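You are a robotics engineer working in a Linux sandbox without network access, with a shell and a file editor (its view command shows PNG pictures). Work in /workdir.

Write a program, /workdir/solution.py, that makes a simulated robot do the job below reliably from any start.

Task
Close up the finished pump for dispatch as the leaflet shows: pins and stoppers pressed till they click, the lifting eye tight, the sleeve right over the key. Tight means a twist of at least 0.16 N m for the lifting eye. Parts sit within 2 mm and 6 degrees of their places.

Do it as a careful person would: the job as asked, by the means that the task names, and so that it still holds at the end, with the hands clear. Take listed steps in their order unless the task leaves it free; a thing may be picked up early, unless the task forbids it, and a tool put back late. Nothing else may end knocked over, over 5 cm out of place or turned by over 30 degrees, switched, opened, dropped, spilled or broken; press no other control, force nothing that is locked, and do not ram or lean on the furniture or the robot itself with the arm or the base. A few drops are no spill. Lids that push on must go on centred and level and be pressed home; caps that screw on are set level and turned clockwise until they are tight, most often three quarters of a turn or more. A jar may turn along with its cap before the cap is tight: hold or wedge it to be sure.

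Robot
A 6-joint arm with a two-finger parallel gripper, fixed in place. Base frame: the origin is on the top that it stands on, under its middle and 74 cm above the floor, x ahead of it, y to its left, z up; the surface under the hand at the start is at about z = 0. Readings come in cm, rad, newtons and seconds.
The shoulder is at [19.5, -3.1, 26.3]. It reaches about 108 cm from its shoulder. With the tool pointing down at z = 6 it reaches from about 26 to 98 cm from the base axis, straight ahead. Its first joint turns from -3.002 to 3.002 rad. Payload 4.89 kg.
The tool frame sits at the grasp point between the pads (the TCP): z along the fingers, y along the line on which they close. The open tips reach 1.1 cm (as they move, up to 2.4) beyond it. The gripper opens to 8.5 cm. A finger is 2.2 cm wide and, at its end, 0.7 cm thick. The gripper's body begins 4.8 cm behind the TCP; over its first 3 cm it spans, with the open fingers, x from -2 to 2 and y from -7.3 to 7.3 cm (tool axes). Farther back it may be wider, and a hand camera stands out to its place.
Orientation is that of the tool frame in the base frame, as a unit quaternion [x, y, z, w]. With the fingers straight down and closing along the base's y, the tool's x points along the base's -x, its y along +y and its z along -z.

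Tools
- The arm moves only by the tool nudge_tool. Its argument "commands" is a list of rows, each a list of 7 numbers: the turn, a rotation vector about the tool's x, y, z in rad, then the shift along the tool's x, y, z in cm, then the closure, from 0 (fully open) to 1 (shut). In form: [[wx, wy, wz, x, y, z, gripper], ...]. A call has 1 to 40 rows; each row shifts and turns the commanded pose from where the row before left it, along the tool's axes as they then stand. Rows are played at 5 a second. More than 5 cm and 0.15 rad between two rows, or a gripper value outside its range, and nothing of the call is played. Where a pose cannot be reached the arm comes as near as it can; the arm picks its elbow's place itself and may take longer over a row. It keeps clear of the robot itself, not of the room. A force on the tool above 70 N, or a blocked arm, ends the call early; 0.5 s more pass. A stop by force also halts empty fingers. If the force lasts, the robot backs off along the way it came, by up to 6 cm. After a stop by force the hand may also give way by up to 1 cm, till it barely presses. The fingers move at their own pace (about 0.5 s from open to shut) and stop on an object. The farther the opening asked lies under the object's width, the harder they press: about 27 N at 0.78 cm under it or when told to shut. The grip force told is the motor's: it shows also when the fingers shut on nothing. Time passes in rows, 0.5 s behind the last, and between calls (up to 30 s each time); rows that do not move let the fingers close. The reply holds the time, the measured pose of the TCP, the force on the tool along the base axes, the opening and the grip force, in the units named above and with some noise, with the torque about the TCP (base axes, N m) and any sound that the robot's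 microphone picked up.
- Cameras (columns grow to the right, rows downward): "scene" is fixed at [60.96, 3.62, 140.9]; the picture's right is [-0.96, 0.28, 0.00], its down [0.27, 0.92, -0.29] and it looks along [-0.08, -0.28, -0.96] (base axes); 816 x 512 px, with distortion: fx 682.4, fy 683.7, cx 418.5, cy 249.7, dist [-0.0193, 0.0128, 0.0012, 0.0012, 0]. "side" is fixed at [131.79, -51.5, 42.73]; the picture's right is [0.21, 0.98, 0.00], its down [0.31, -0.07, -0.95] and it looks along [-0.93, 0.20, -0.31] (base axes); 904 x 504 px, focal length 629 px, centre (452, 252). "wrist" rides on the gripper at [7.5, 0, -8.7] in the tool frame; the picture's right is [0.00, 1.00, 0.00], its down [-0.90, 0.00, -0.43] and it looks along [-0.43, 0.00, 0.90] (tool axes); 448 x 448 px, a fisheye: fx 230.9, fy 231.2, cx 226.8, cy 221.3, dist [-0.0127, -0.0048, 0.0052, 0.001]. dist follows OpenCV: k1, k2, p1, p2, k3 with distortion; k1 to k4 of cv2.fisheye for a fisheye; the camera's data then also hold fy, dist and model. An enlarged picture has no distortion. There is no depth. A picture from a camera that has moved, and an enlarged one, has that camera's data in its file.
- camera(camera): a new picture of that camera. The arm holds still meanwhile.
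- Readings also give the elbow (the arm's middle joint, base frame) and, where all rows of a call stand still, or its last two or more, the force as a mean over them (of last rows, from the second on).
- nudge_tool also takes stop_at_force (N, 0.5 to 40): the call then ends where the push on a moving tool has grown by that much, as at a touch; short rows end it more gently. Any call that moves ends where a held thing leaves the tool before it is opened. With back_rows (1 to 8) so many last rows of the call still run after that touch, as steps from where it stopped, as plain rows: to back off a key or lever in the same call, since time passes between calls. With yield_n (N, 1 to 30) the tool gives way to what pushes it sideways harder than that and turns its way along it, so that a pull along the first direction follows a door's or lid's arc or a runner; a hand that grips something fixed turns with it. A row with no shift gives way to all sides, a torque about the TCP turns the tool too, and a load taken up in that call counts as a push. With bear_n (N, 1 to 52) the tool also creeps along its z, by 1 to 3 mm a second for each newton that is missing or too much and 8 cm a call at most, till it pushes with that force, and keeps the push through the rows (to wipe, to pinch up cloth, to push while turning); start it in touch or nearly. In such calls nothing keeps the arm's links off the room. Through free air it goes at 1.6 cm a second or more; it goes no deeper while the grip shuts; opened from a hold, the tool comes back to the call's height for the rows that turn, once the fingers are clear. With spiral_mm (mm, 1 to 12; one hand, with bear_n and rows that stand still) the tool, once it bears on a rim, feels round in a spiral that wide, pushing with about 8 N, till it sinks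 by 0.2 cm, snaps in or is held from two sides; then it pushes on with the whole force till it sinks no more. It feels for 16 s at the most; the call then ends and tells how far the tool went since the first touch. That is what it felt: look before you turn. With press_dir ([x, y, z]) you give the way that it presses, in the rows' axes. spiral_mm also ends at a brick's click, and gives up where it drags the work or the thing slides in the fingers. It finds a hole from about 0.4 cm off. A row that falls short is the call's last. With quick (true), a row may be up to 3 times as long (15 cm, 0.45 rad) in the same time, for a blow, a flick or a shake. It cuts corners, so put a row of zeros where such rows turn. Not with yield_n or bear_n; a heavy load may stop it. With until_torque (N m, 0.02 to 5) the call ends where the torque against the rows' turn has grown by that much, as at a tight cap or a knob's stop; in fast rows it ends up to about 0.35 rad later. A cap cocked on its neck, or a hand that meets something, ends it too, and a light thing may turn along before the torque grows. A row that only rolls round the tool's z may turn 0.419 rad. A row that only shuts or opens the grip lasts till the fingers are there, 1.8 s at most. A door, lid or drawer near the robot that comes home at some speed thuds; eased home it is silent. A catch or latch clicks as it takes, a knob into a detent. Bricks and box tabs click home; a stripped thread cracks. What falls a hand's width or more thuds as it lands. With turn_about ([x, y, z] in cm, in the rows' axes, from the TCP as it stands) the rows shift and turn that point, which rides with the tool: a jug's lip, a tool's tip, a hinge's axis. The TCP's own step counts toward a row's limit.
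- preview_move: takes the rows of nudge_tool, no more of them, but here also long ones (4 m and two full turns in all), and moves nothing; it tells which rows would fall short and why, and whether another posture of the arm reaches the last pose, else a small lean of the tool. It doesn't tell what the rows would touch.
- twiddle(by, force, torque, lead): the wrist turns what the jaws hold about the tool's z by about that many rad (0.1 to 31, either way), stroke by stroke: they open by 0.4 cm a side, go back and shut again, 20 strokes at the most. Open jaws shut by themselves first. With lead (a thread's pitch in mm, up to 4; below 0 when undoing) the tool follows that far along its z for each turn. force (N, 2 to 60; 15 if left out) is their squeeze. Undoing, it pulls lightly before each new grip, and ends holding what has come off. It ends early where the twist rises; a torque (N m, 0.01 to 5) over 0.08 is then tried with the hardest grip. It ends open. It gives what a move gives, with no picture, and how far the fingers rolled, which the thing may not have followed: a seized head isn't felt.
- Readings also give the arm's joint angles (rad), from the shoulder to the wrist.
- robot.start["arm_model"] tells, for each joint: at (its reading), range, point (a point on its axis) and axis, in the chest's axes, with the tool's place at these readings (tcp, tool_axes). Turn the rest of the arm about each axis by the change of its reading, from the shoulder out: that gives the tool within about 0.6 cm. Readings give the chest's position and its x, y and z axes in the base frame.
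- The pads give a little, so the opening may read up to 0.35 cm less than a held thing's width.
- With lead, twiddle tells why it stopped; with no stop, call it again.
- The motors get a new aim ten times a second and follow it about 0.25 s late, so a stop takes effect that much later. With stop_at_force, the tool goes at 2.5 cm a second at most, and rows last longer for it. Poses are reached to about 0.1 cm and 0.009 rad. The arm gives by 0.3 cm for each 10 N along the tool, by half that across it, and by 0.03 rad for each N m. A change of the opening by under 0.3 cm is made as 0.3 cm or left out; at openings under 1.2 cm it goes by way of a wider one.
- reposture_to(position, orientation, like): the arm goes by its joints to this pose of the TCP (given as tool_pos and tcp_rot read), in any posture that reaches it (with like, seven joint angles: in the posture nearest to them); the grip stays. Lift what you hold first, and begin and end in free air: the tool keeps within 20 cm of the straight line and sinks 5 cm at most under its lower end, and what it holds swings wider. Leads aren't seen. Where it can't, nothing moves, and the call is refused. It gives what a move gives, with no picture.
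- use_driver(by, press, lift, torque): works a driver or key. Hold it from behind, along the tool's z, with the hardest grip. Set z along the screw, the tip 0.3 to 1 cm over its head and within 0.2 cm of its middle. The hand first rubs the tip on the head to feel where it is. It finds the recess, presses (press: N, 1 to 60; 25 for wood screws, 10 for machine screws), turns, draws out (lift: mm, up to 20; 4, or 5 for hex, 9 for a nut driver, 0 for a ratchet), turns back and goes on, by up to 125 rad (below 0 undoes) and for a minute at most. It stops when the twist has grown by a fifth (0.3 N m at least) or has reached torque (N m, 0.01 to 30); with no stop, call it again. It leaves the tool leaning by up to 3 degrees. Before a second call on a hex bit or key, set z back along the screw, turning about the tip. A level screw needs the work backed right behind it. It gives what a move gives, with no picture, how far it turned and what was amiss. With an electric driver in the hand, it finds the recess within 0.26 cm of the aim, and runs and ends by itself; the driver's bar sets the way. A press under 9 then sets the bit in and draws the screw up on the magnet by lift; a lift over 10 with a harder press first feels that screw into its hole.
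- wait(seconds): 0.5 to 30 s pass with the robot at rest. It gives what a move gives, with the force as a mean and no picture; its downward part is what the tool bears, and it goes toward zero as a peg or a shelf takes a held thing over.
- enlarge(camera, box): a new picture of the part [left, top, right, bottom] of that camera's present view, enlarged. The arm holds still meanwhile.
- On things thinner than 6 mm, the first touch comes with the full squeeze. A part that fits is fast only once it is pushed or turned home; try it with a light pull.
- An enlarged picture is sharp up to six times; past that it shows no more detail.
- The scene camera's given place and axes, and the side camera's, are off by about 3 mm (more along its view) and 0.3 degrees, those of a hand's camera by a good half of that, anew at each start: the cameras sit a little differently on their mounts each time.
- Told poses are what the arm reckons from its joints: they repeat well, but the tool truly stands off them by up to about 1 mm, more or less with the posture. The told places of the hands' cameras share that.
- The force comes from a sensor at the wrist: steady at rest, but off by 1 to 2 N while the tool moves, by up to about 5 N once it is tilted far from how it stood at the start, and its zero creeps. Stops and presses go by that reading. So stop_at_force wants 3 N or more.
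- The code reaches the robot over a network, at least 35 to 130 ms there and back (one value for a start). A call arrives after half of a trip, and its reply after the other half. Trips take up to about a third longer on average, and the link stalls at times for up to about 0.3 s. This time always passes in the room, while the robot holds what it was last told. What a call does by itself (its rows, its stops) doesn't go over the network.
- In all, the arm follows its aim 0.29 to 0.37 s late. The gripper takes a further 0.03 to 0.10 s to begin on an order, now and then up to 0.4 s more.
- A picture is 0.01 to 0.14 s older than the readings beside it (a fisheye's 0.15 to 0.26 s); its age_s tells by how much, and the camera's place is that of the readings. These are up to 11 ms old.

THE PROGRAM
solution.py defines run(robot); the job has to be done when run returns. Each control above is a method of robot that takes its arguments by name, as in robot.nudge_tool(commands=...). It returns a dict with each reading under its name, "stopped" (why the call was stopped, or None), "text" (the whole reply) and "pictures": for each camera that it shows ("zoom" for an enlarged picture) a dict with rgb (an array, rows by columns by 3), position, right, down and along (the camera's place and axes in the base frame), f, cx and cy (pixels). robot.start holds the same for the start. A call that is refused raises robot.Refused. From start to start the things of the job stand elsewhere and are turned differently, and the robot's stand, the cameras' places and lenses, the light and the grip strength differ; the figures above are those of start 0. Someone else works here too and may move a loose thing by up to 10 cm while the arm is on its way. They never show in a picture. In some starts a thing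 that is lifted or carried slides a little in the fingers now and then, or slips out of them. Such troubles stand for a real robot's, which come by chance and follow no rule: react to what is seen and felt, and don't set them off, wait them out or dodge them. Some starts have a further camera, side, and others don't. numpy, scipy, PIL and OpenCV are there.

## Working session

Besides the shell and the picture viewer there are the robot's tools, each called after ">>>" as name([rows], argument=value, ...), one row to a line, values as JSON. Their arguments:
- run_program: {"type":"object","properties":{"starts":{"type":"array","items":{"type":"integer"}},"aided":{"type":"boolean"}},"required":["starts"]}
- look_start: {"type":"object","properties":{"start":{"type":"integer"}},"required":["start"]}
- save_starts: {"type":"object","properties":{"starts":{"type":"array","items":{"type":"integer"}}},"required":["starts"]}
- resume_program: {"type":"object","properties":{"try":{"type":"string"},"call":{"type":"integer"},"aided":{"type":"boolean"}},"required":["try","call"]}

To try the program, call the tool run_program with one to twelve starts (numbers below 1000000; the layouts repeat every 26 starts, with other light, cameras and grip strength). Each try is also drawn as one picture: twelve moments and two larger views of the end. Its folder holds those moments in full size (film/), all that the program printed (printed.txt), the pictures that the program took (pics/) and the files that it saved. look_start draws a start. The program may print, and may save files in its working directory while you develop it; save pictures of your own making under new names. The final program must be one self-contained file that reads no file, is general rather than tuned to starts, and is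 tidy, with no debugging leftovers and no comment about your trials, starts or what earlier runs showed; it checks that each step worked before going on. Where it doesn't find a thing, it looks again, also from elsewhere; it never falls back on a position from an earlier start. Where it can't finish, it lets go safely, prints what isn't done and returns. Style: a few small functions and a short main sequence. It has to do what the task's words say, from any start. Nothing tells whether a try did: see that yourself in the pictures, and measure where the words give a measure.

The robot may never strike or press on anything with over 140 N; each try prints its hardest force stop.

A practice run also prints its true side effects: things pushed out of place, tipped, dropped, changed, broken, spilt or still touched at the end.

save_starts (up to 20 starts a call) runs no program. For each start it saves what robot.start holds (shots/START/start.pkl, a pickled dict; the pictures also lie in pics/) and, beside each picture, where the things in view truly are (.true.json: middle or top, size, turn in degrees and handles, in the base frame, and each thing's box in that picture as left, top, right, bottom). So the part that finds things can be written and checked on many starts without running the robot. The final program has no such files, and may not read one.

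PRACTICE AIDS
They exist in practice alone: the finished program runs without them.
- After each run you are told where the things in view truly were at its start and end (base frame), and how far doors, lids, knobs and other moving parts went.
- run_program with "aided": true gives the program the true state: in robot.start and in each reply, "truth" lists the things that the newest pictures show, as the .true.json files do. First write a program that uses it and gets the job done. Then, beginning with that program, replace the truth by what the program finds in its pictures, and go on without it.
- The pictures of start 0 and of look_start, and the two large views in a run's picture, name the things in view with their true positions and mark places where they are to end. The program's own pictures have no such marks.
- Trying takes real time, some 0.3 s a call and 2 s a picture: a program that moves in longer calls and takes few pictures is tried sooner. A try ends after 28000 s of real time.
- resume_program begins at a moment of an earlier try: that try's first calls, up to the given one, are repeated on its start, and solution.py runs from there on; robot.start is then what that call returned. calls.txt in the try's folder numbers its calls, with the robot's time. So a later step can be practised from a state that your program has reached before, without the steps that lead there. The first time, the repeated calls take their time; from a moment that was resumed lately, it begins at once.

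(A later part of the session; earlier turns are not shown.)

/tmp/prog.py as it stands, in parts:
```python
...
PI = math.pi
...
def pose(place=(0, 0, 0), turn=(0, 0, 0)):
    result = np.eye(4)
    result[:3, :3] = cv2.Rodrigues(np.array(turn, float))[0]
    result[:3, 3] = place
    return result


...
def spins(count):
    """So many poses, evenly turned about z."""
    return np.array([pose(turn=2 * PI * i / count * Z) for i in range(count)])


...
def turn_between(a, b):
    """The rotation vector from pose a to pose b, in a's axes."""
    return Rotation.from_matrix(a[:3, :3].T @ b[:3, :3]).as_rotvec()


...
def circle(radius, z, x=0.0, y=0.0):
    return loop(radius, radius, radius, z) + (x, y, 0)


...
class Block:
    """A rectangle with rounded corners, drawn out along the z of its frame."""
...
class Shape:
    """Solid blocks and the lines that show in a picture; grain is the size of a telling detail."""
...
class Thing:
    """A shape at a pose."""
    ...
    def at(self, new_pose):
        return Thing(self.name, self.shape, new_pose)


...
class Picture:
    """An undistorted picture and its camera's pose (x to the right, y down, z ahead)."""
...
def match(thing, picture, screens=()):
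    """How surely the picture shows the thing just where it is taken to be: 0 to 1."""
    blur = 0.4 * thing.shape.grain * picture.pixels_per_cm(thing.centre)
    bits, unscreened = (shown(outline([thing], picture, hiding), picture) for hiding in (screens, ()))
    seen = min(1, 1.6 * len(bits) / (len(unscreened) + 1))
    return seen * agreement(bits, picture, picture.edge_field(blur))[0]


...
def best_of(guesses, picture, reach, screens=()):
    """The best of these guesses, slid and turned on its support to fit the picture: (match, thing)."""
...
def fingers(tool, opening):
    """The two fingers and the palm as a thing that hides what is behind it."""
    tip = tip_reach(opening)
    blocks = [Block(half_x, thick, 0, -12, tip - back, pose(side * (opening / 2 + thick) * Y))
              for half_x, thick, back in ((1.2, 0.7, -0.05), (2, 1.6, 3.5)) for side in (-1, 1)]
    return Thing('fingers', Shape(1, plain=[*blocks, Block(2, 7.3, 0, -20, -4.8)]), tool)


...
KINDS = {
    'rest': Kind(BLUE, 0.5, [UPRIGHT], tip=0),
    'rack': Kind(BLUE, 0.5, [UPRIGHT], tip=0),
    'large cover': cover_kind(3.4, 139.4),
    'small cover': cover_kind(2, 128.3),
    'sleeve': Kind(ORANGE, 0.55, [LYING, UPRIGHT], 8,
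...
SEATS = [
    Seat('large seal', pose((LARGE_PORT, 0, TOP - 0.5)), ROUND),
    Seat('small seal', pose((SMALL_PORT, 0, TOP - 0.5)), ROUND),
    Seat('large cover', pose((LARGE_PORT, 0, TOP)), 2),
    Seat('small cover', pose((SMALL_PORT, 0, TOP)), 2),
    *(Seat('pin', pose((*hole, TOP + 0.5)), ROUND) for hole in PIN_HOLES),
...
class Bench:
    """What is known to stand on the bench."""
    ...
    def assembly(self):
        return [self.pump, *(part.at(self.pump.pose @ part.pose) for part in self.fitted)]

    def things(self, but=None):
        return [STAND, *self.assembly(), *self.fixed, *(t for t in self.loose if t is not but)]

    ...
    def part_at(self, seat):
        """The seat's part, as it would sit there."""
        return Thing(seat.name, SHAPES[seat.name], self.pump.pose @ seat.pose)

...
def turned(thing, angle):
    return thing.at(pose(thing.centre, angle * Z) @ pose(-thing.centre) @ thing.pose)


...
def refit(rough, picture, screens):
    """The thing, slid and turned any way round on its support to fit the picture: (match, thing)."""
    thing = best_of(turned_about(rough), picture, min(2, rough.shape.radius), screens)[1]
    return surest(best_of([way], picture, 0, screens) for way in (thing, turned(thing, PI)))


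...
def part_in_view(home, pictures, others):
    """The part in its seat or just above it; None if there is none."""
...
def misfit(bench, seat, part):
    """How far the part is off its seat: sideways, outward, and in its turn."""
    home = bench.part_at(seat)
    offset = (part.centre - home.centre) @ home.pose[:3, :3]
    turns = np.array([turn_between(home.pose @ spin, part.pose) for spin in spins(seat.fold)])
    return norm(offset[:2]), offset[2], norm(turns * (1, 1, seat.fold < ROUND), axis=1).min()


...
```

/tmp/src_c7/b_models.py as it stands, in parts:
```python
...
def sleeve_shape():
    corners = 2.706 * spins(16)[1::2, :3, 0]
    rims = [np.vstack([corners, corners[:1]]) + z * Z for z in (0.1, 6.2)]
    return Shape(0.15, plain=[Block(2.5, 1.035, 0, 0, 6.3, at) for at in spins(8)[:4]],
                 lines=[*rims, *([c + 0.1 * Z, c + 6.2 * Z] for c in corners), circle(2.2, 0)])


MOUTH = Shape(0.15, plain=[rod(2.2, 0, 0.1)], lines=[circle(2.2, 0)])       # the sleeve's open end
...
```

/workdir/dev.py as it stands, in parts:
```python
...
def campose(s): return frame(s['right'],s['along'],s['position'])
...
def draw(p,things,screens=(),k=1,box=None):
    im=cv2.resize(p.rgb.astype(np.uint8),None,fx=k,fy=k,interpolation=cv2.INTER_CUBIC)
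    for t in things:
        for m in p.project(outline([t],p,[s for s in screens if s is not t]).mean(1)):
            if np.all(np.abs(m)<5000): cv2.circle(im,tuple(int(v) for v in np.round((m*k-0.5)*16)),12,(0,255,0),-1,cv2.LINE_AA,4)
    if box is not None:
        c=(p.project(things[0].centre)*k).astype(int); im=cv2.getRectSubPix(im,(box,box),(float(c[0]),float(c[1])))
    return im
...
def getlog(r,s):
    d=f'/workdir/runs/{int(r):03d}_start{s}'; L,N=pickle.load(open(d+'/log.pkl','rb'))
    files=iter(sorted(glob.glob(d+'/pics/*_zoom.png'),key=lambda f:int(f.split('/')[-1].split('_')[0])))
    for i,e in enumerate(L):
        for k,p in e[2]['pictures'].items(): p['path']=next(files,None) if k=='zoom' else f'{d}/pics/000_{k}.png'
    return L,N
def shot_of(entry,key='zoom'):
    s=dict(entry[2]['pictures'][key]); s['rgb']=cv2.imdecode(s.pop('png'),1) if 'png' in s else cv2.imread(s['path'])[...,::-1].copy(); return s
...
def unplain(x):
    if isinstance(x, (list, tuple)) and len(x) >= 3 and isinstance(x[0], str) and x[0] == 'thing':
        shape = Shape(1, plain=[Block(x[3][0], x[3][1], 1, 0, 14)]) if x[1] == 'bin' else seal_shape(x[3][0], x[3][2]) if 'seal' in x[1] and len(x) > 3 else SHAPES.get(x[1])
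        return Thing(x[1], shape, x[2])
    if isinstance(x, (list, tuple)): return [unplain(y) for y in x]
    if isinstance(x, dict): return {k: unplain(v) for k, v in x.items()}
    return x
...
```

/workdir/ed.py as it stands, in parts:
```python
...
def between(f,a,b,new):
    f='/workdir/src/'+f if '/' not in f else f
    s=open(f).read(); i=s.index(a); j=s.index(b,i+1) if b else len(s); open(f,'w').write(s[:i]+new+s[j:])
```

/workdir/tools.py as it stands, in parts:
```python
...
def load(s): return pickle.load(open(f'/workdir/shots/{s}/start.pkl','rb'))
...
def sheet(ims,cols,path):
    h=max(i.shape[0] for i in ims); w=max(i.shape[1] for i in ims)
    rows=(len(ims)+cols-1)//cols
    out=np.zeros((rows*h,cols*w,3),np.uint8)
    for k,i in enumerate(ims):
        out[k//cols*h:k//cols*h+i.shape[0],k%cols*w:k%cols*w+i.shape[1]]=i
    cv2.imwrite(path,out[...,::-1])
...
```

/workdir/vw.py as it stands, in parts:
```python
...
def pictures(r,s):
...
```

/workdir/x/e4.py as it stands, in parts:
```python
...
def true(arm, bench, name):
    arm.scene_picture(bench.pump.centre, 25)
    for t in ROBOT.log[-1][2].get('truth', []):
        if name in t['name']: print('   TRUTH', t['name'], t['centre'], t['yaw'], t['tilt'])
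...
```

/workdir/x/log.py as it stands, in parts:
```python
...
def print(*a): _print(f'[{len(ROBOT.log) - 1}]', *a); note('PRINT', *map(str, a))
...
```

View /workdir/v/a.png

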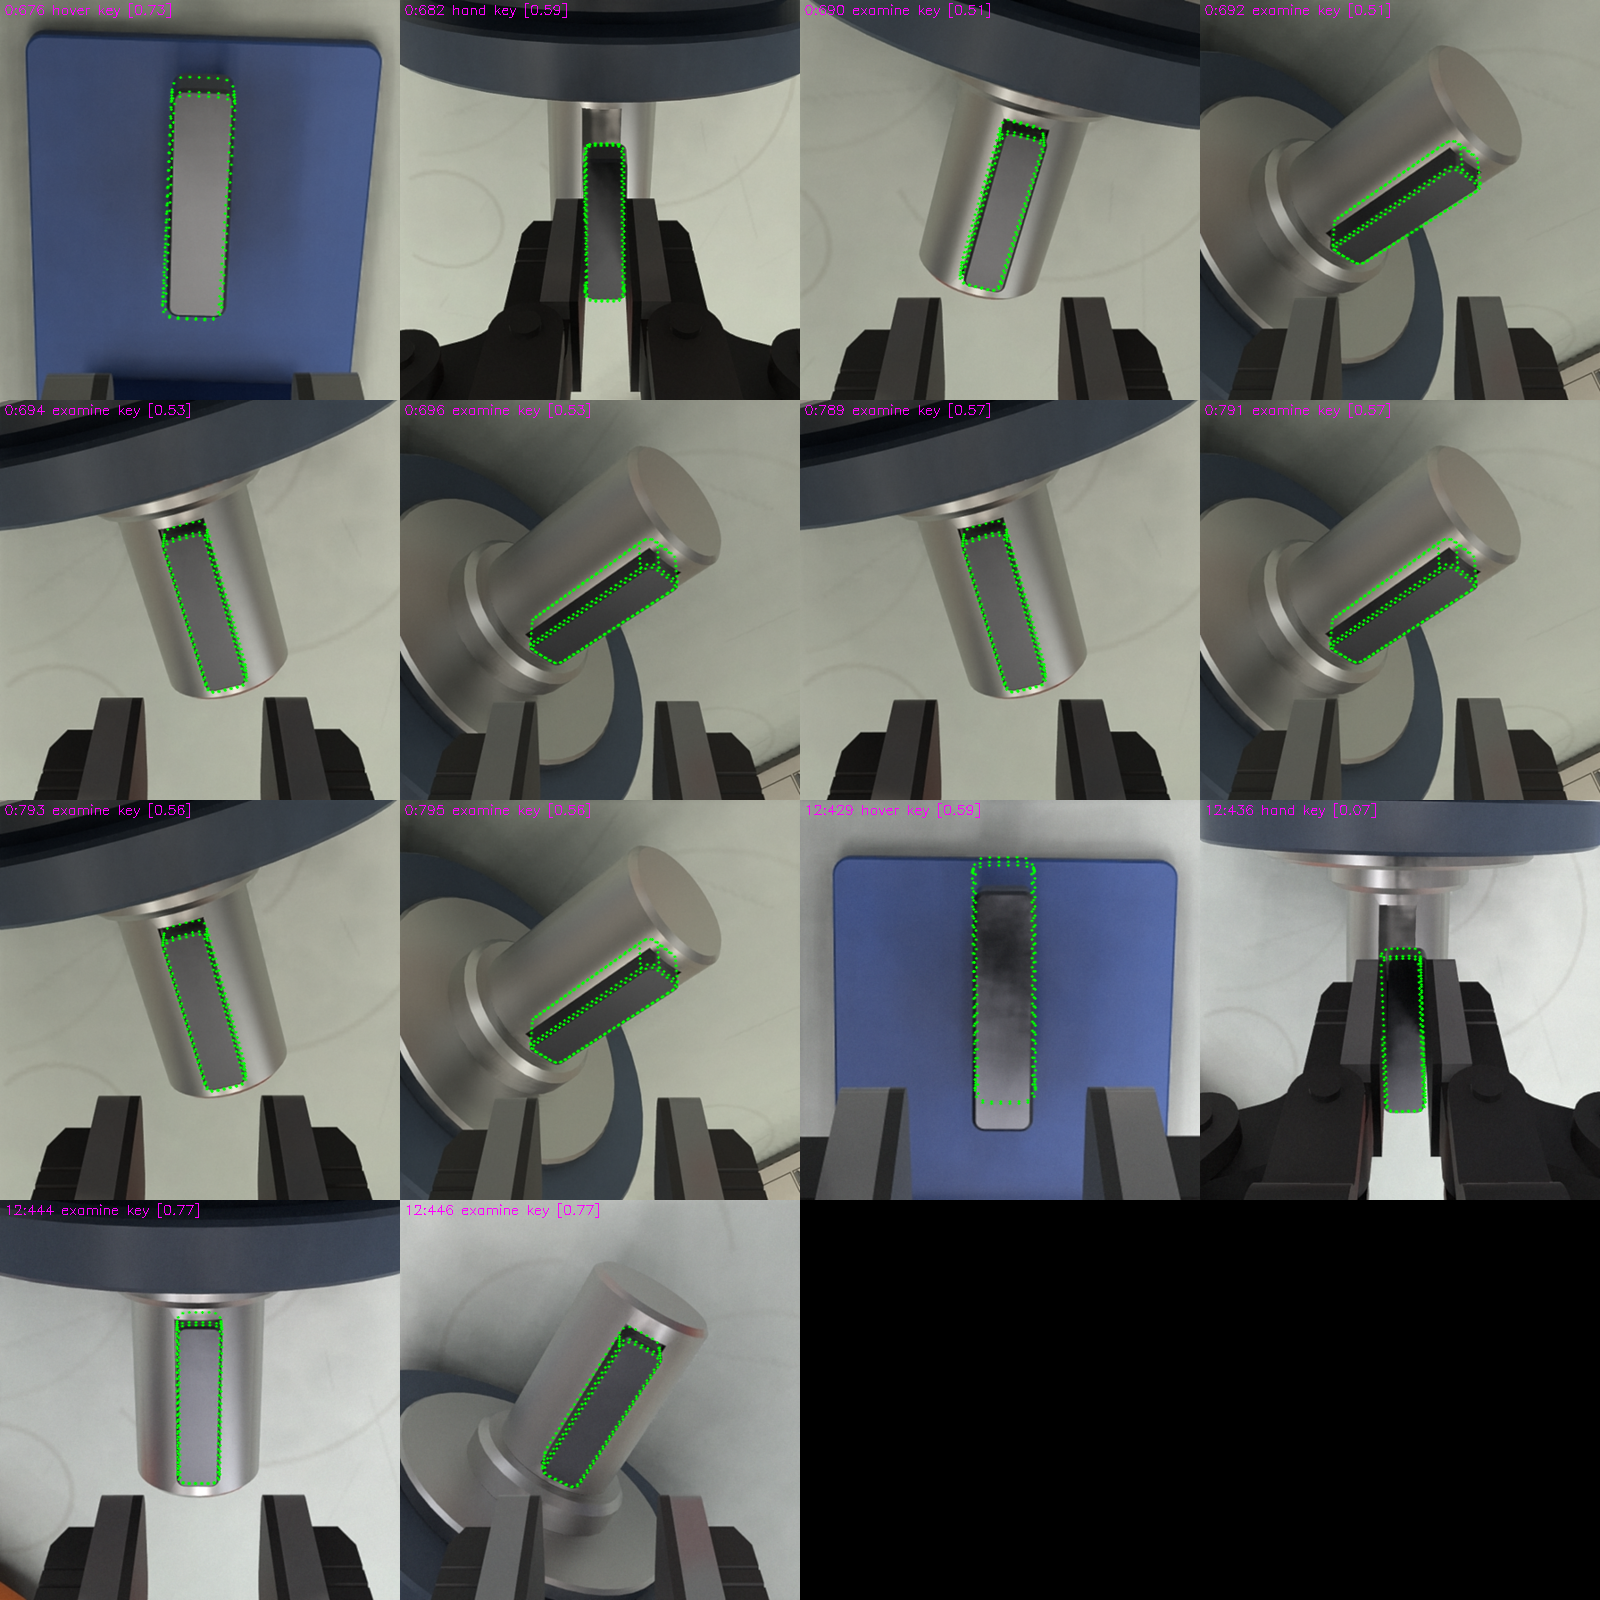

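```bash
cd /workdir; export OPENBLAS_NUM_THREADS=1; cat > t23.py <<'EOF'
from vw import *
import os
for r,s in [(24,0),(24,12),(24,3),(26,30),(27,27),(27,31)]:
  L,N=getlog(r,s); N=unplain(N); M=pose()
  for i,a,k in N:
    if 'state' in k: M=k['state']['arm']['mount_error']; b=Bench(**k['state']['bench'])
    if a[0]=='hover':
        sh=shot_of(L[i]); p=Picture(sh,campose(sh)@M,[fingers(k['tool'],k['w'])]); seen=k['thing']
        prior=seen.at(pose(-a[3])@seen.pose)
        near=[t for t in b.loose if t.name==seen.name and norm(t.centre-prior.centre)<0.05]
        if near: prior=near[0]
        others=[t for t in b.things() if not(t.name==seen.name and norm(t.centre-prior.centre)<1)]
        t0=time.time()
        s1,t1=best_of([prior],p,0.25,others); s2,t2=refit(prior,p,others)
        yaw=lambda t: turn_between(prior.pose,t.pose)@prior.pose[2,:3]
        print(r,s,i,seen.name[:7],'%.2f'%a[2],a[3][:2].round(2),'| %.2f'%s1,(t1.centre-prior.centre)[:2].round(2),'%.2f'%yaw(t1),'| %.2f'%s2,(t2.centre-prior.centre)[:2].round(2),'%.2f'%yaw(t2),'%.1f'%(time.time()-t0), '<<<' if s2>s1+0.1 else '')
EOF
python t23.py
```

```text
24 0 45 large s 0.94 [-0.1   0.12] | 0.94 [-0.1   0.12] -0.01 | 0.94 [-0.1   0.12] 3.13 0.3 
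24 0 83 large s 0.92 [-0.07  0.12] | 0.92 [-0.06  0.11] -0.01 | 0.92 [-0.06  0.11] -0.01 0.3 
24 0 103 small s 0.94 [-0.08  0.1 ] | 0.94 [-0.08  0.1 ] -0.00 | 0.94 [-0.08  0.1 ] -3.14 0.2 
24 0 122 large c 0.97 [0.02 0.18] | 0.97 [0.02 0.18] 0.00 | 0.97 [0.02 0.18] -3.14 0.6 
24 0 142 small c 0.96 [-0.07  0.23] | 0.96 [-0.07  0.23] 0.00 | 0.96 [-0.07  0.23] 0.00 0.4 
24 0 162 pin 0.86 [-0.1  -0.12] | 0.87 [-0.09 -0.12] -0.01 | 0.87 [-0.09 -0.12] -0.02 0.2 
24 0 188 pin 0.85 [-0.07 -0.13] | 0.86 [-0.08 -0.12] -0.00 | 0.87 [-0.07 -0.12] 3.14 0.2 
24 0 213 pin 0.91 [-0.06 -0.17] | 0.92 [-0.07 -0.17] -0.00 | 0.92 [-0.07 -0.17] 3.14 0.2 
24 0 238 pin 0.59 [-0.09 -0.02] | 0.61 [-0.09 -0.02] 0.01 | 0.61 [-0.09 -0.03] 0.01 0.3 
24 0 262 pin 0.70 [-0.03 -0.07] | 0.69 [-0.02 -0.07] 0.01 | 0.69 [-0.02 -0.07] 0.01 0.4 
24 0 287 pin 0.78 [-0.01 -0.11] | 0.78 [-0.01 -0.11] -0.00 | 0.78 [-0.01 -0.11] -0.00 0.4 
24 0 300 pin 0.62 [ 0.03 -0.03] | 0.64 [ 0.02 -0.03] -0.01 | 0.64 [ 0.02 -0.03] -0.01 0.4 
24 0 327 pin 0.84 [-0.02  0.16] | 0.86 [-0.02  0.16] 0.00 | 0.86 [-0.02  0.16] 0.00 0.3 
24 0 354 pin 0.85 [-0.04  0.17] | 0.86 [-0.04  0.17] -0.00 | 0.86 [-0.04  0.17] -0.00 0.3 
24 0 368 pin 0.68 [ 0.05 -0.01] | 0.67 [ 0.04 -0.02] 0.00 | 0.67 [ 0.04 -0.02] 0.00 0.4 
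24 0 432 pin 0.66 [0.07 0.06] | 0.67 [0.07 0.06] 0.00 | 0.67 [0.07 0.06] 0.00 0.5 
24 0 445 pin 0.76 [ 0.05 -0.17] | 0.76 [ 0.04 -0.16] 0.00 | 0.76 [ 0.04 -0.16] 0.00 0.4 
24 0 470 stopper 0.90 [ 0.13 -0.05] | 0.90 [ 0.13 -0.05] 0.03 | 0.90 [ 0.11 -0.05] -3.12 0.2 
24 0 497 stopper 0.88 [ 0.04 -0.04] | 0.89 [ 0.03 -0.04] 0.02 | 0.88 [ 0.04 -0.04] 0.02 0.2 
24 0 523 eye 0.58 [-0.07 -0.21] | 0.59 [-0.06 -0.21] -0.00 | 0.60 [-0.06 -0.21] -0.00 0.5 
24 0 544 eye 0.50 [-0.07 -0.19] | 0.60 [-0.08 -0.19] -0.01 | 0.60 [-0.08 -0.19] -0.01 0.5 
24 0 565 eye 0.54 [-0.1  -0.21] | 0.46 [-0.09 -0.21] -0.00 | 0.46 [-0.09 -0.21] 0.00 0.5 
24 0 578 eye 0.74 [0.06 0.01] | 0.67 [0.05 0.  ] 0.01 | 0.66 [0.05 0.  ] 0.01 0.4 
24 0 676 key 0.73 [-0.14 -0.04] | 0.93 [-0.16  0.03] -0.02 | 0.93 [-0.16  0.03] 3.12 0.4 
24 0 800 sleeve 0.62 [-0.04  0.09] | 0.63 [-0.04  0.09] -0.00 | 0.74 [-0.04 -0.05] 3.14 0.5 <<<
24 12 43 large s 0.92 [-0.03  0.14] | 0.92 [-0.03  0.14] 0.02 | 0.93 [-0.03  0.14] -3.12 0.4 
24 12 62 small s 0.93 [0.07 0.2 ] | 0.93 [0.07 0.2 ] -0.00 | 0.93 [0.07 0.2 ] 3.14 0.3 
24 12 82 large c 0.96 [0.11 0.19] | 0.96 [0.11 0.19] 0.00 | 0.96 [0.11 0.19] -3.14 0.6 
24 12 101 small c 0.96 [0.07 0.14] | 0.96 [0.07 0.14] 0.00 | 0.96 [0.07 0.14] 0.00 0.5 
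24 12 119 pin 0.92 [-0.19  0.06] | 0.92 [-0.19  0.06] 0.00 | 0.92 [-0.19  0.06] -3.14 0.2 
24 12 145 pin 0.63 [-0.05  0.1 ] | 0.63 [-0.06  0.1 ] 0.02 | 0.63 [-0.06  0.09] 0.02 0.5 
24 12 170 pin 0.67 [-0.19  0.17] | 0.68 [-0.2   0.16] -0.02 | 0.68 [-0.2   0.16] -0.02 0.4 
24 12 195 pin 0.70 [-0.21 -0.11] | 0.71 [-0.22 -0.1 ] 0.01 | 0.71 [-0.22 -0.1 ] 0.01 0.4 
24 12 219 pin 0.68 [-0.25 -0.02] | 0.67 [-0.25 -0.02] 0.02 | 0.67 [-0.25 -0.02] 0.02 0.4 
24 12 244 pin 0.73 [-0.13  0.14] | 0.77 [-0.14  0.11] -0.01 | 0.77 [-0.14  0.11] -0.00 0.4 
24 12 257 pin 0.56 [-0.12  0.2 ] | 0.58 [-0.11  0.19] 0.00 | 0.58 [-0.11  0.19] 0.00 0.3 
24 12 282 stopper 0.91 [-0.17 -0.02] | 0.91 [-0.16 -0.03] -0.01 | 0.91 [-0.15 -0.03] 3.12 0.2 
24 12 308 stopper 0.91 [-0.19  0.02] | 0.91 [-0.17  0.02] 0.01 | 0.91 [-0.17  0.02] 0.01 0.2 
24 12 334 eye 0.61 [-0.28  0.04] | 0.44 [-0.29  0.04] 0.04 | 0.46 [-0.29  0.04] -3.10 0.3 
24 12 429 key 0.59 [-0.36  0.06] | 0.87 [0.11 0.1 ] 0.01 | 0.87 [0.11 0.1 ] 0.01 0.4 
24 12 451 sleeve 0.87 [0.04 0.03] | 0.87 [0.04 0.  ] 0.00 | 0.87 [0.04 0.  ] 0.00 0.4 
24 3 46 large s 0.95 [-0.14 -0.04] | 0.95 [-0.14 -0.04] -0.00 | 0.95 [-0.14 -0.04] 3.14 0.3 
24 3 65 small s 0.94 [ 0.   -0.01] | 0.94 [ 0.   -0.01] -0.01 | 0.94 [ 0.   -0.01] 3.14 0.3 
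24 3 84 large c 0.94 [-0.16  0.04] | 0.94 [-0.16  0.04] -0.00 | 0.95 [-0.16  0.04] 3.14 0.6 
24 3 104 small c 0.93 [-0.07  0.04] | 0.93 [-0.07  0.04] -0.00 | 0.93 [-0.07  0.04] -0.00 0.5 
26 30 45 large s 0.92 [-0.01  0.02] | 0.92 [-0.01  0.02] 0.02 | 0.93 [-0.01  0.02] -3.12 0.3 
26 30 83 large s 0.97 [-0.02  0.04] | 0.97 [-0.02  0.04] -0.02 | 0.97 [-0.02  0.04] -0.14 0.7 
26 30 103 small s 0.95 [0.01 0.1 ] | 0.95 [0.01 0.1 ] -0.00 | 0.95 [0.01 0.09] -0.00 0.2 
26 30 143 small s 0.96 [-0.01 -0.02] | 0.96 [-0.01 -0.01] 0.00 | 0.95 [-0.01 -0.01] -0.47 0.3 
26 30 163 large c 0.96 [0.03 0.07] | 0.96 [0.03 0.07] -0.00 | 0.96 [0.03 0.07] -0.00 0.5 
26 30 199 large c 0.97 [-0.04 -0.01] | 0.85 [-0.04 -0.01] 0.00 | 0.85 [-0.04 -0.01] 0.00 0.6 
26 30 233 large c 0.95 [-0.05 -0.04] | 0.75 [-0.05 -0.04] -0.00 | 0.77 [-0.04 -0.04] -3.14 0.5 
26 30 267 large c 0.92 [ 0.07 -0.02] | 0.74 [ 0.07 -0.02] 0.00 | 0.74 [ 0.07 -0.02] 0.00 0.5 
26 30 301 large c 0.97 [0.03 0.02] | 0.78 [0.04 0.01] -0.00 | 0.79 [0.04 0.05] -3.13 0.6 
26 30 335 large c 0.96 [-0.05 -0.03] | 0.77 [-0.05 -0.03] -0.00 | 0.77 [-0.05 -0.03] -0.00 0.5 
26 30 369 large c 0.98 [-0.02 -0.01] | 0.83 [-0.02 -0.01] 0.00 | 0.83 [-0. -0.] -3.14 0.5 
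26 30 402 large c 0.94 [-0.07 -0.02] | 0.76 [-0.07 -0.03] 0.00 | 0.76 [-0.07 -0.03] 0.00 0.5 
26 30 436 large c 0.92 [0.09 0.06] | 0.74 [0.09 0.06] 0.00 | 0.74 [0.09 0.06] 0.00 0.5 
26 30 469 large c 0.97 [-0.07 -0.07] | 0.84 [-0.07 -0.07] 0.00 | 0.85 [-0.09 -0.08] 3.14 0.6 
26 30 503 large c 0.94 [0.1  0.02] | 0.78 [ 0.12 -0.02] -0.00 | 0.78 [ 0.12 -0.02] -0.00 0.5 
26 30 537 large c 0.93 [-0.02 -0.02] | 0.73 [-0.02 -0.03] -0.00 | 0.74 [ 0.   -0.04] -3.14 0.5 
27 27 43 large c 0.95 [0.06 0.13] | 0.95 [0.06 0.13] 0.00 | 0.95 [0.07 0.13] -3.14 0.5 
27 27 81 large c 0.95 [-0.01  0.01] | 0.95 [-0.01  0.01] -0.00 | 0.96 [-0.01  0.01] 3.14 0.5 
27 27 102 small c 0.95 [-0.01  0.01] | 0.95 [-0.01  0.01] -0.00 | 0.95 [-0.01  0.01] -0.00 0.4 
27 27 139 small c 0.93 [-0.03 -0.  ] | 0.93 [-0.03 -0.  ] 0.00 | 0.93 [-0.03 -0.  ] 0.00 0.4 
27 27 159 pin 0.94 [ 0.06 -0.14] | 0.94 [ 0.07 -0.14] 0.01 | 0.94 [ 0.07 -0.14] -3.13 0.2 
27 27 235 pin 0.74 [-0.02 -0.19] | 0.75 [-0.02 -0.19] 0.00 | 0.75 [-0.02 -0.19] -0.00 0.3 
27 27 261 stopper 0.90 [ 0.19 -0.02] | 0.91 [ 0.19 -0.04] 0.01 | 0.91 [ 0.19 -0.03] -3.13 0.2 
27 27 296 stopper 0.90 [ 0.13 -0.18] | 0.91 [ 0.12 -0.17] 0.00 | 0.91 [ 0.12 -0.18] -3.12 0.2 
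27 27 324 eye 0.80 [ 0.15 -0.24] | 0.71 [ 0.13 -0.22] -0.01 | 0.71 [ 0.14 -0.21] -0.01 0.4 
27 27 358 eye 0.75 [0.02 0.18] | 0.75 [-0.03  0.19] -0.02 | 0.75 [-0.02  0.19] -0.02 0.4 
27 27 403 eye 0.62 [ 0.18 -0.14] | 0.61 [ 0.18 -0.07] 0.06 | 0.61 [ 0.18 -0.07] 0.06 0.3 
27 27 422 eye 0.27 [ 0.07 -0.16] | 0.17 [0.22 0.04] 0.01 | 0.58 [-1.39  0.3 ] 2.52 0.5 <<<
27 27 460 eye 0.55 [-0.25  0.21] | 0.35 [-0.38 -0.06] 0.14 | 0.66 [-1.19 -0.22] 1.34 0.4 <<<
27 27 508 eye 0.31 [-0.07  0.26] | 0.17 [-0.26  0.03] 0.15 | 0.69 [-1.2  -0.09] 1.29 0.4 <<<
27 27 550 eye 0.51 [-0.11  0.19] | 0.30 [-0.46  0.05] 0.11 | 0.39 [ 0.34 -0.62] -1.41 0.5 
27 27 582 eye 0.54 [-0.07 -0.1 ] | 0.37 [-0.01 -0.07] 0.05 | 0.72 [-1.31  0.65] 2.59 0.5 <<<
27 27 629 eye 0.46 [-0.37  0.08] | 0.28 [-0.29  0.11] -0.06 | 0.66 [-1.36 -0.15] 1.61 0.4 <<<
27 27 661 eye 0.68 [-0.35  0.16] | 0.75 [-0.33  0.18] 0.05 | 0.61 [-0.52  0.13] -0.01 0.5 
27 27 709 eye 0.62 [0.32 0.03] | 0.75 [-0.    0.07] 0.01 | 0.75 [-0.    0.07] 0.01 0.6 
27 27 756 eye 0.56 [-0.05  0.13] | 0.39 [-0.1   0.17] -0.01 | 0.67 [-0.2   0.38] -0.32 0.5 <<<
27 27 840 eye 0.34 [-0.39  0.39] | 0.19 [-0.4  0.4] 0.02 | 0.61 [-0.98  0.14] 0.99 0.5 <<<
27 31 42 large c 0.96 [-0.01 -0.05] | 0.96 [-0.01 -0.05] -0.00 | 0.96 [-0.01 -0.05] 0.00 0.6 
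27 31 80 large c 0.95 [-0.03 -0.01] | 0.94 [-0.02 -0.01] -0.00 | 0.94 [-0.02 -0.01] -0.00 0.7 
27 31 101 small c 0.93 [-0.08 -0.09] | 0.93 [-0.08 -0.09] 0.00 | 0.93 [-0.08 -0.09] 0.00 0.5 
```

```bash
cd /workdir; export OPENBLAS_NUM_THREADS=1; python vw.py 24 0,12 'examine sleeve,hover sleeve,mouth' 4 480; python - <<'EOF'
import json
T=json.load(open('/workdir/shots/0/pics/000_scene.true.json'))
T=T if isinstance(T,list) else T.get('things',T)
for t in T:
    if 'sleeve' in str(t.get('name')) or 'key' in str(t.get('name')): print(t)
EOF
```

```text
{'name': 'shaft key', 'centre': [51.4, -30.0, 1.9], 'size': [4.0, 1.0, 0.9], 'yaw': 134.0, 'tilt': 0, 'foot_top_z': [1.4, 2.3], 'box': [407, 275, 425, 290]}
{'name': 'shaft sleeve', 'centre': [69.7, -63.5, 2.5], 'size': [6.3, 5.0, 5.0], 'yaw': 92.0, 'tilt': 0, 'foot_top_z': [0.0, 5.0], 'box': [278, 144, 308, 181]}
```

View /workdir/v/a.png

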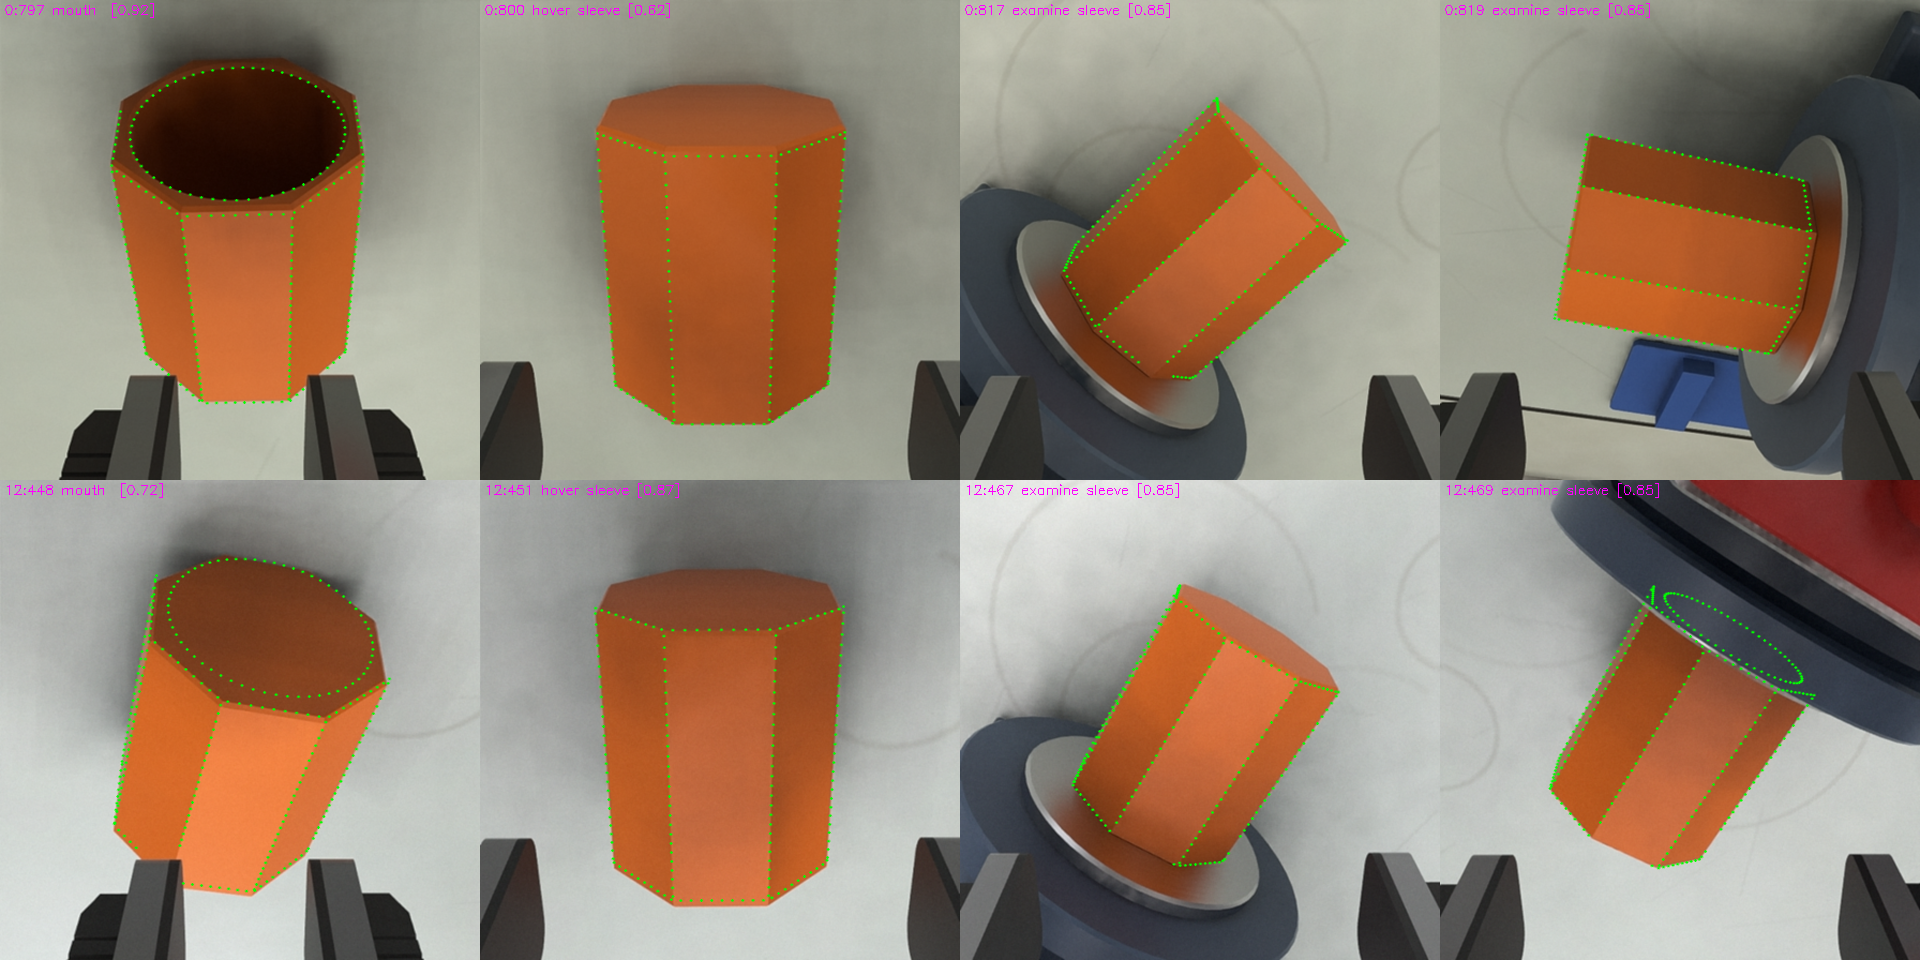

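```bash
cd /workdir; export OPENBLAS_NUM_THREADS=1; grep -h " mouth " runs/0*/notes.txt | cut -c1-60; cat > /tmp/e.py <<'EOF'
from ed import *
between('b_models.py','def sleeve_shape(','MOUTH =','''def sleeve_shape():
    blocks, corners = [], spins(16)[np.arange(1, 18, 2) % 16, :3, 0] / math.cos(PI / 8)
    lines = [circle(2.2, 0), *([2.5 * corner + 0.1 * Z, 2.5 * corner + 6.2 * Z] for corner in corners[:8])]
    for flat, cut in ((2.5, 0.1), (2.4, 0)):          # the body, and its ends within their bevels
        blocks += [Block(flat, flat * math.tan(PI / 8), 0, cut, 6.3 - cut, at) for at in spins(8)[:4]]
        lines += [flat * corners + z * Z for z in (cut, 6.3 - cut)]
    return Shape(0.15, plain=blocks, lines=lines)


''')
EOF
python /tmp/e.py; cat > t24.py <<'EOF'
from vw import *
ims=[]
for r,s in [(24,0),(24,12)]:
  L,N=getlog(r,s); N=unplain(N)
  for i,a,k in N:
    if 'state' in k and a[2]=='sleeve': b=Bench(**k['state']['bench'])
  P=[(i,a,k,p) for i,a,k,p in pictures(r,s) if a[0] in('mouth','hover','examine','hand') and k['thing'].name=='sleeve']
  ex=[]
  for i,a,k,p in P:
    t=k['thing']; others=[x for x in b.things() if x.name!='sleeve']
    if a[0] in('mouth','hover'):
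        for tt in (t,turned(t,PI)):
          for d in (-0.15,0.15):
            sc,u=best_of([tt.at(pose(d*t.pose[:3,2])@tt.pose)],p,0.25,others); print(i,a[0],'%.2f'%sc,((u.centre-t.centre)@t.pose[:3,:3]).round(2),'mouth %.2f'%match(Thing('m',MOUTH,u.pose),p,others))
        ims.append(draw(p,[u],[u]))
    if a[0]=='examine': ex.append(p)
  home=b.part_at(SEATS[14]); u=part_in_view(home,ex,b.assembly()); print('examine',misfit(b,SEATS[14],u),[match(u,p,b.assembly()) for p in ex])
  ims+=[draw(p,[u],[u,*b.assembly()]) for p in ex]
sheet(ims,4,'v/a.png')
EOF
python t24.py
```

```text
[797] mouth 0.92 0.93 -0.7
[448] mouth 0.72 0.38 0.69
797 mouth 0.94 [-0.   -0.   -0.09] mouth 0.91
797 mouth 0.94 [-0.    0.   -0.09] mouth 0.91
797 mouth 0.94 [-0.   0.  -0.1] mouth 0.01
797 mouth 0.94 [-0.  -0.  -0.1] mouth 0.01
800 hover 0.85 [-0.   -0.    0.07] mouth 0.23
800 hover 0.85 [-0.   -0.    0.07] mouth 0.23
800 hover 0.82 [-0.   -0.    0.07] mouth 0.39
800 hover 0.82 [-0.   -0.    0.07] mouth 0.39
examine (np.float64(0.08285949746154755), np.float64(0.07124558516908254), np.float64(0.019230152298417888)) [np.float64(0.8814816054302618), np.float64(0.8870594807053391)]
448 mouth 0.81 [-0.    0.    0.17] mouth 0.28
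448 mouth 0.81 [0.   0.   0.17] mouth 0.28
448 mouth 0.93 [-0.    0.    0.17] mouth -0.03
448 mouth 0.91 [-0.    0.    0.17] mouth -0.04
451 hover 0.87 [ 0.    0.   -0.14] mouth 0.29
451 hover 0.87 [-0.    0.   -0.14] mouth 0.29
451 hover 0.85 [ 0.    0.   -0.14] mouth 0.42
451 hover 0.85 [ 0.    0.   -0.14] mouth 0.42
examine (np.float64(0.10751541470324433), np.float64(0.0286372855744679), np.float64(0.03862472200365435)) [np.float64(0.8636716616817353), np.float64(0.7116422507048091)]
```

View /workdir/v/a.png

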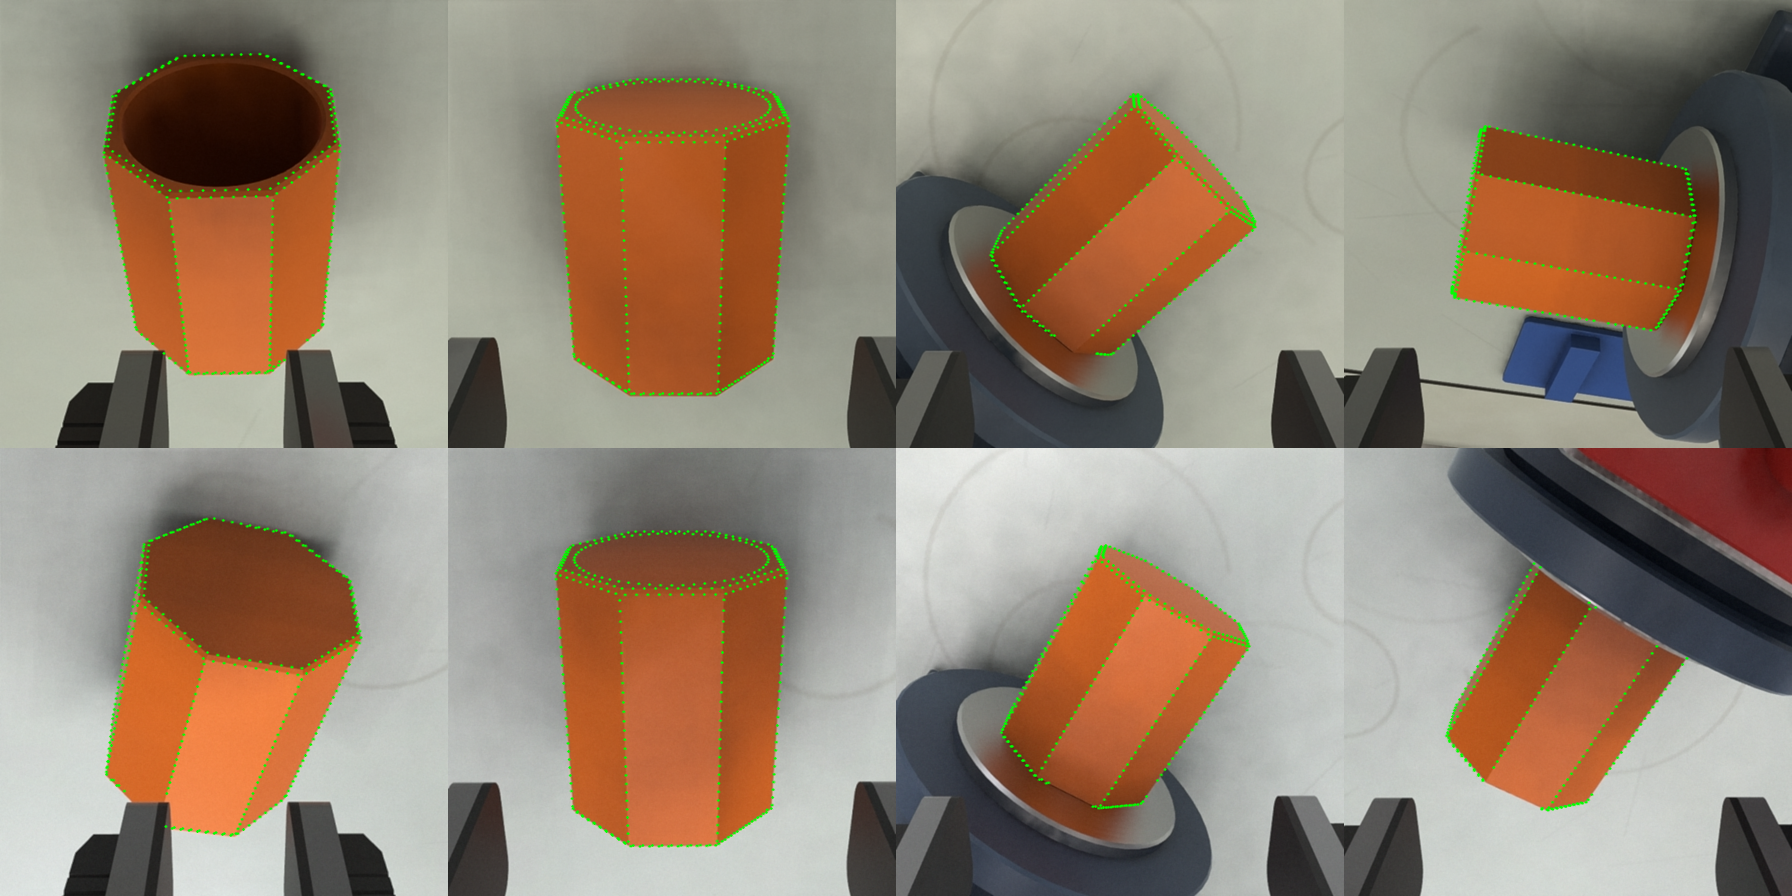

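```bash
cd /workdir; export OPENBLAS_NUM_THREADS=1; cat > t25.py <<'EOF'
from vw import *
import collections
R=collections.defaultdict(list)
for r,s in [(24,0),(24,12),(24,3),(26,30),(27,27),(27,31)]:
  L,N=getlog(r,s); N=unplain(N); n=0
  states=[(i,a[1],Bench(**k['state']['bench'])) for i,a,k in N if 'state' in k]
  P=[(i,a,k,p) for i,a,k,p in pictures(r,s) if a[0]=='examine' and 'seal' not in a[1]]
  for (i,a,k,p),(j,_,_,q) in zip(P[::2],P[1::2]):
    _,si,b=[x for x in states if x[0]<i][-1]; seat=SEATS[si]; home=b.part_at(seat); key=(r,s,si,a[2]>0.48)
    if sum(1 for x in R[a[1]] if x[0]==key)>=3: continue
    KINDS[a[1]].sure=-1
    u=part_in_view(home,[p,q],b.assembly())
    m=[match(u,x,b.assembly()) for x in (p,q)] if u else [-1,-1]
    R[a[1]].append((key,m))
for k,v in R.items():
    print(k,' '.join('%s%.2f/%.2f'%('+' if key[3] else '-',*m) for key,m in sorted(v,key=lambda x:max(x[1]))))
EOF
python t25.py
```

```text
large cover -0.59/0.18 -0.68/-0.02 -0.71/-0.03 -0.75/0.01 -0.76/0.04 +0.92/0.90 +0.94/0.90 +0.96/0.91 +0.97/0.86 +0.97/0.88
small cover -0.48/0.23 -0.55/0.18 -0.62/0.16 -0.66/0.07 -0.66/0.03 -0.75/0.11 -0.75/0.10 +0.94/0.79 +0.95/0.89 +0.96/0.86
pin -0.12/0.03 -0.10/0.16 -0.20/-0.08 -0.31/-0.09 +0.80/0.80 +0.78/0.81 +0.73/0.81 +0.81/0.81 +0.82/0.82 +0.83/0.81 +0.83/0.79 +0.87/0.65 +0.88/0.84 +0.88/0.61 +0.79/0.90 +0.91/0.83 +0.91/0.82
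stopper -0.17/-0.05 +0.87/0.81 +0.89/0.89 +0.91/0.87 +0.91/0.86 +0.91/0.86
eye -0.17/0.05 -0.17/0.10 -0.18/0.07 -0.19/0.07 -0.25/0.12 +0.56/0.61 +0.56/0.70 +0.50/0.70 +0.72/0.63
key +0.87/0.55 +0.88/0.81 +0.91/0.41 +0.92/0.40
sleeve +0.86/0.71 +0.88/0.89
```

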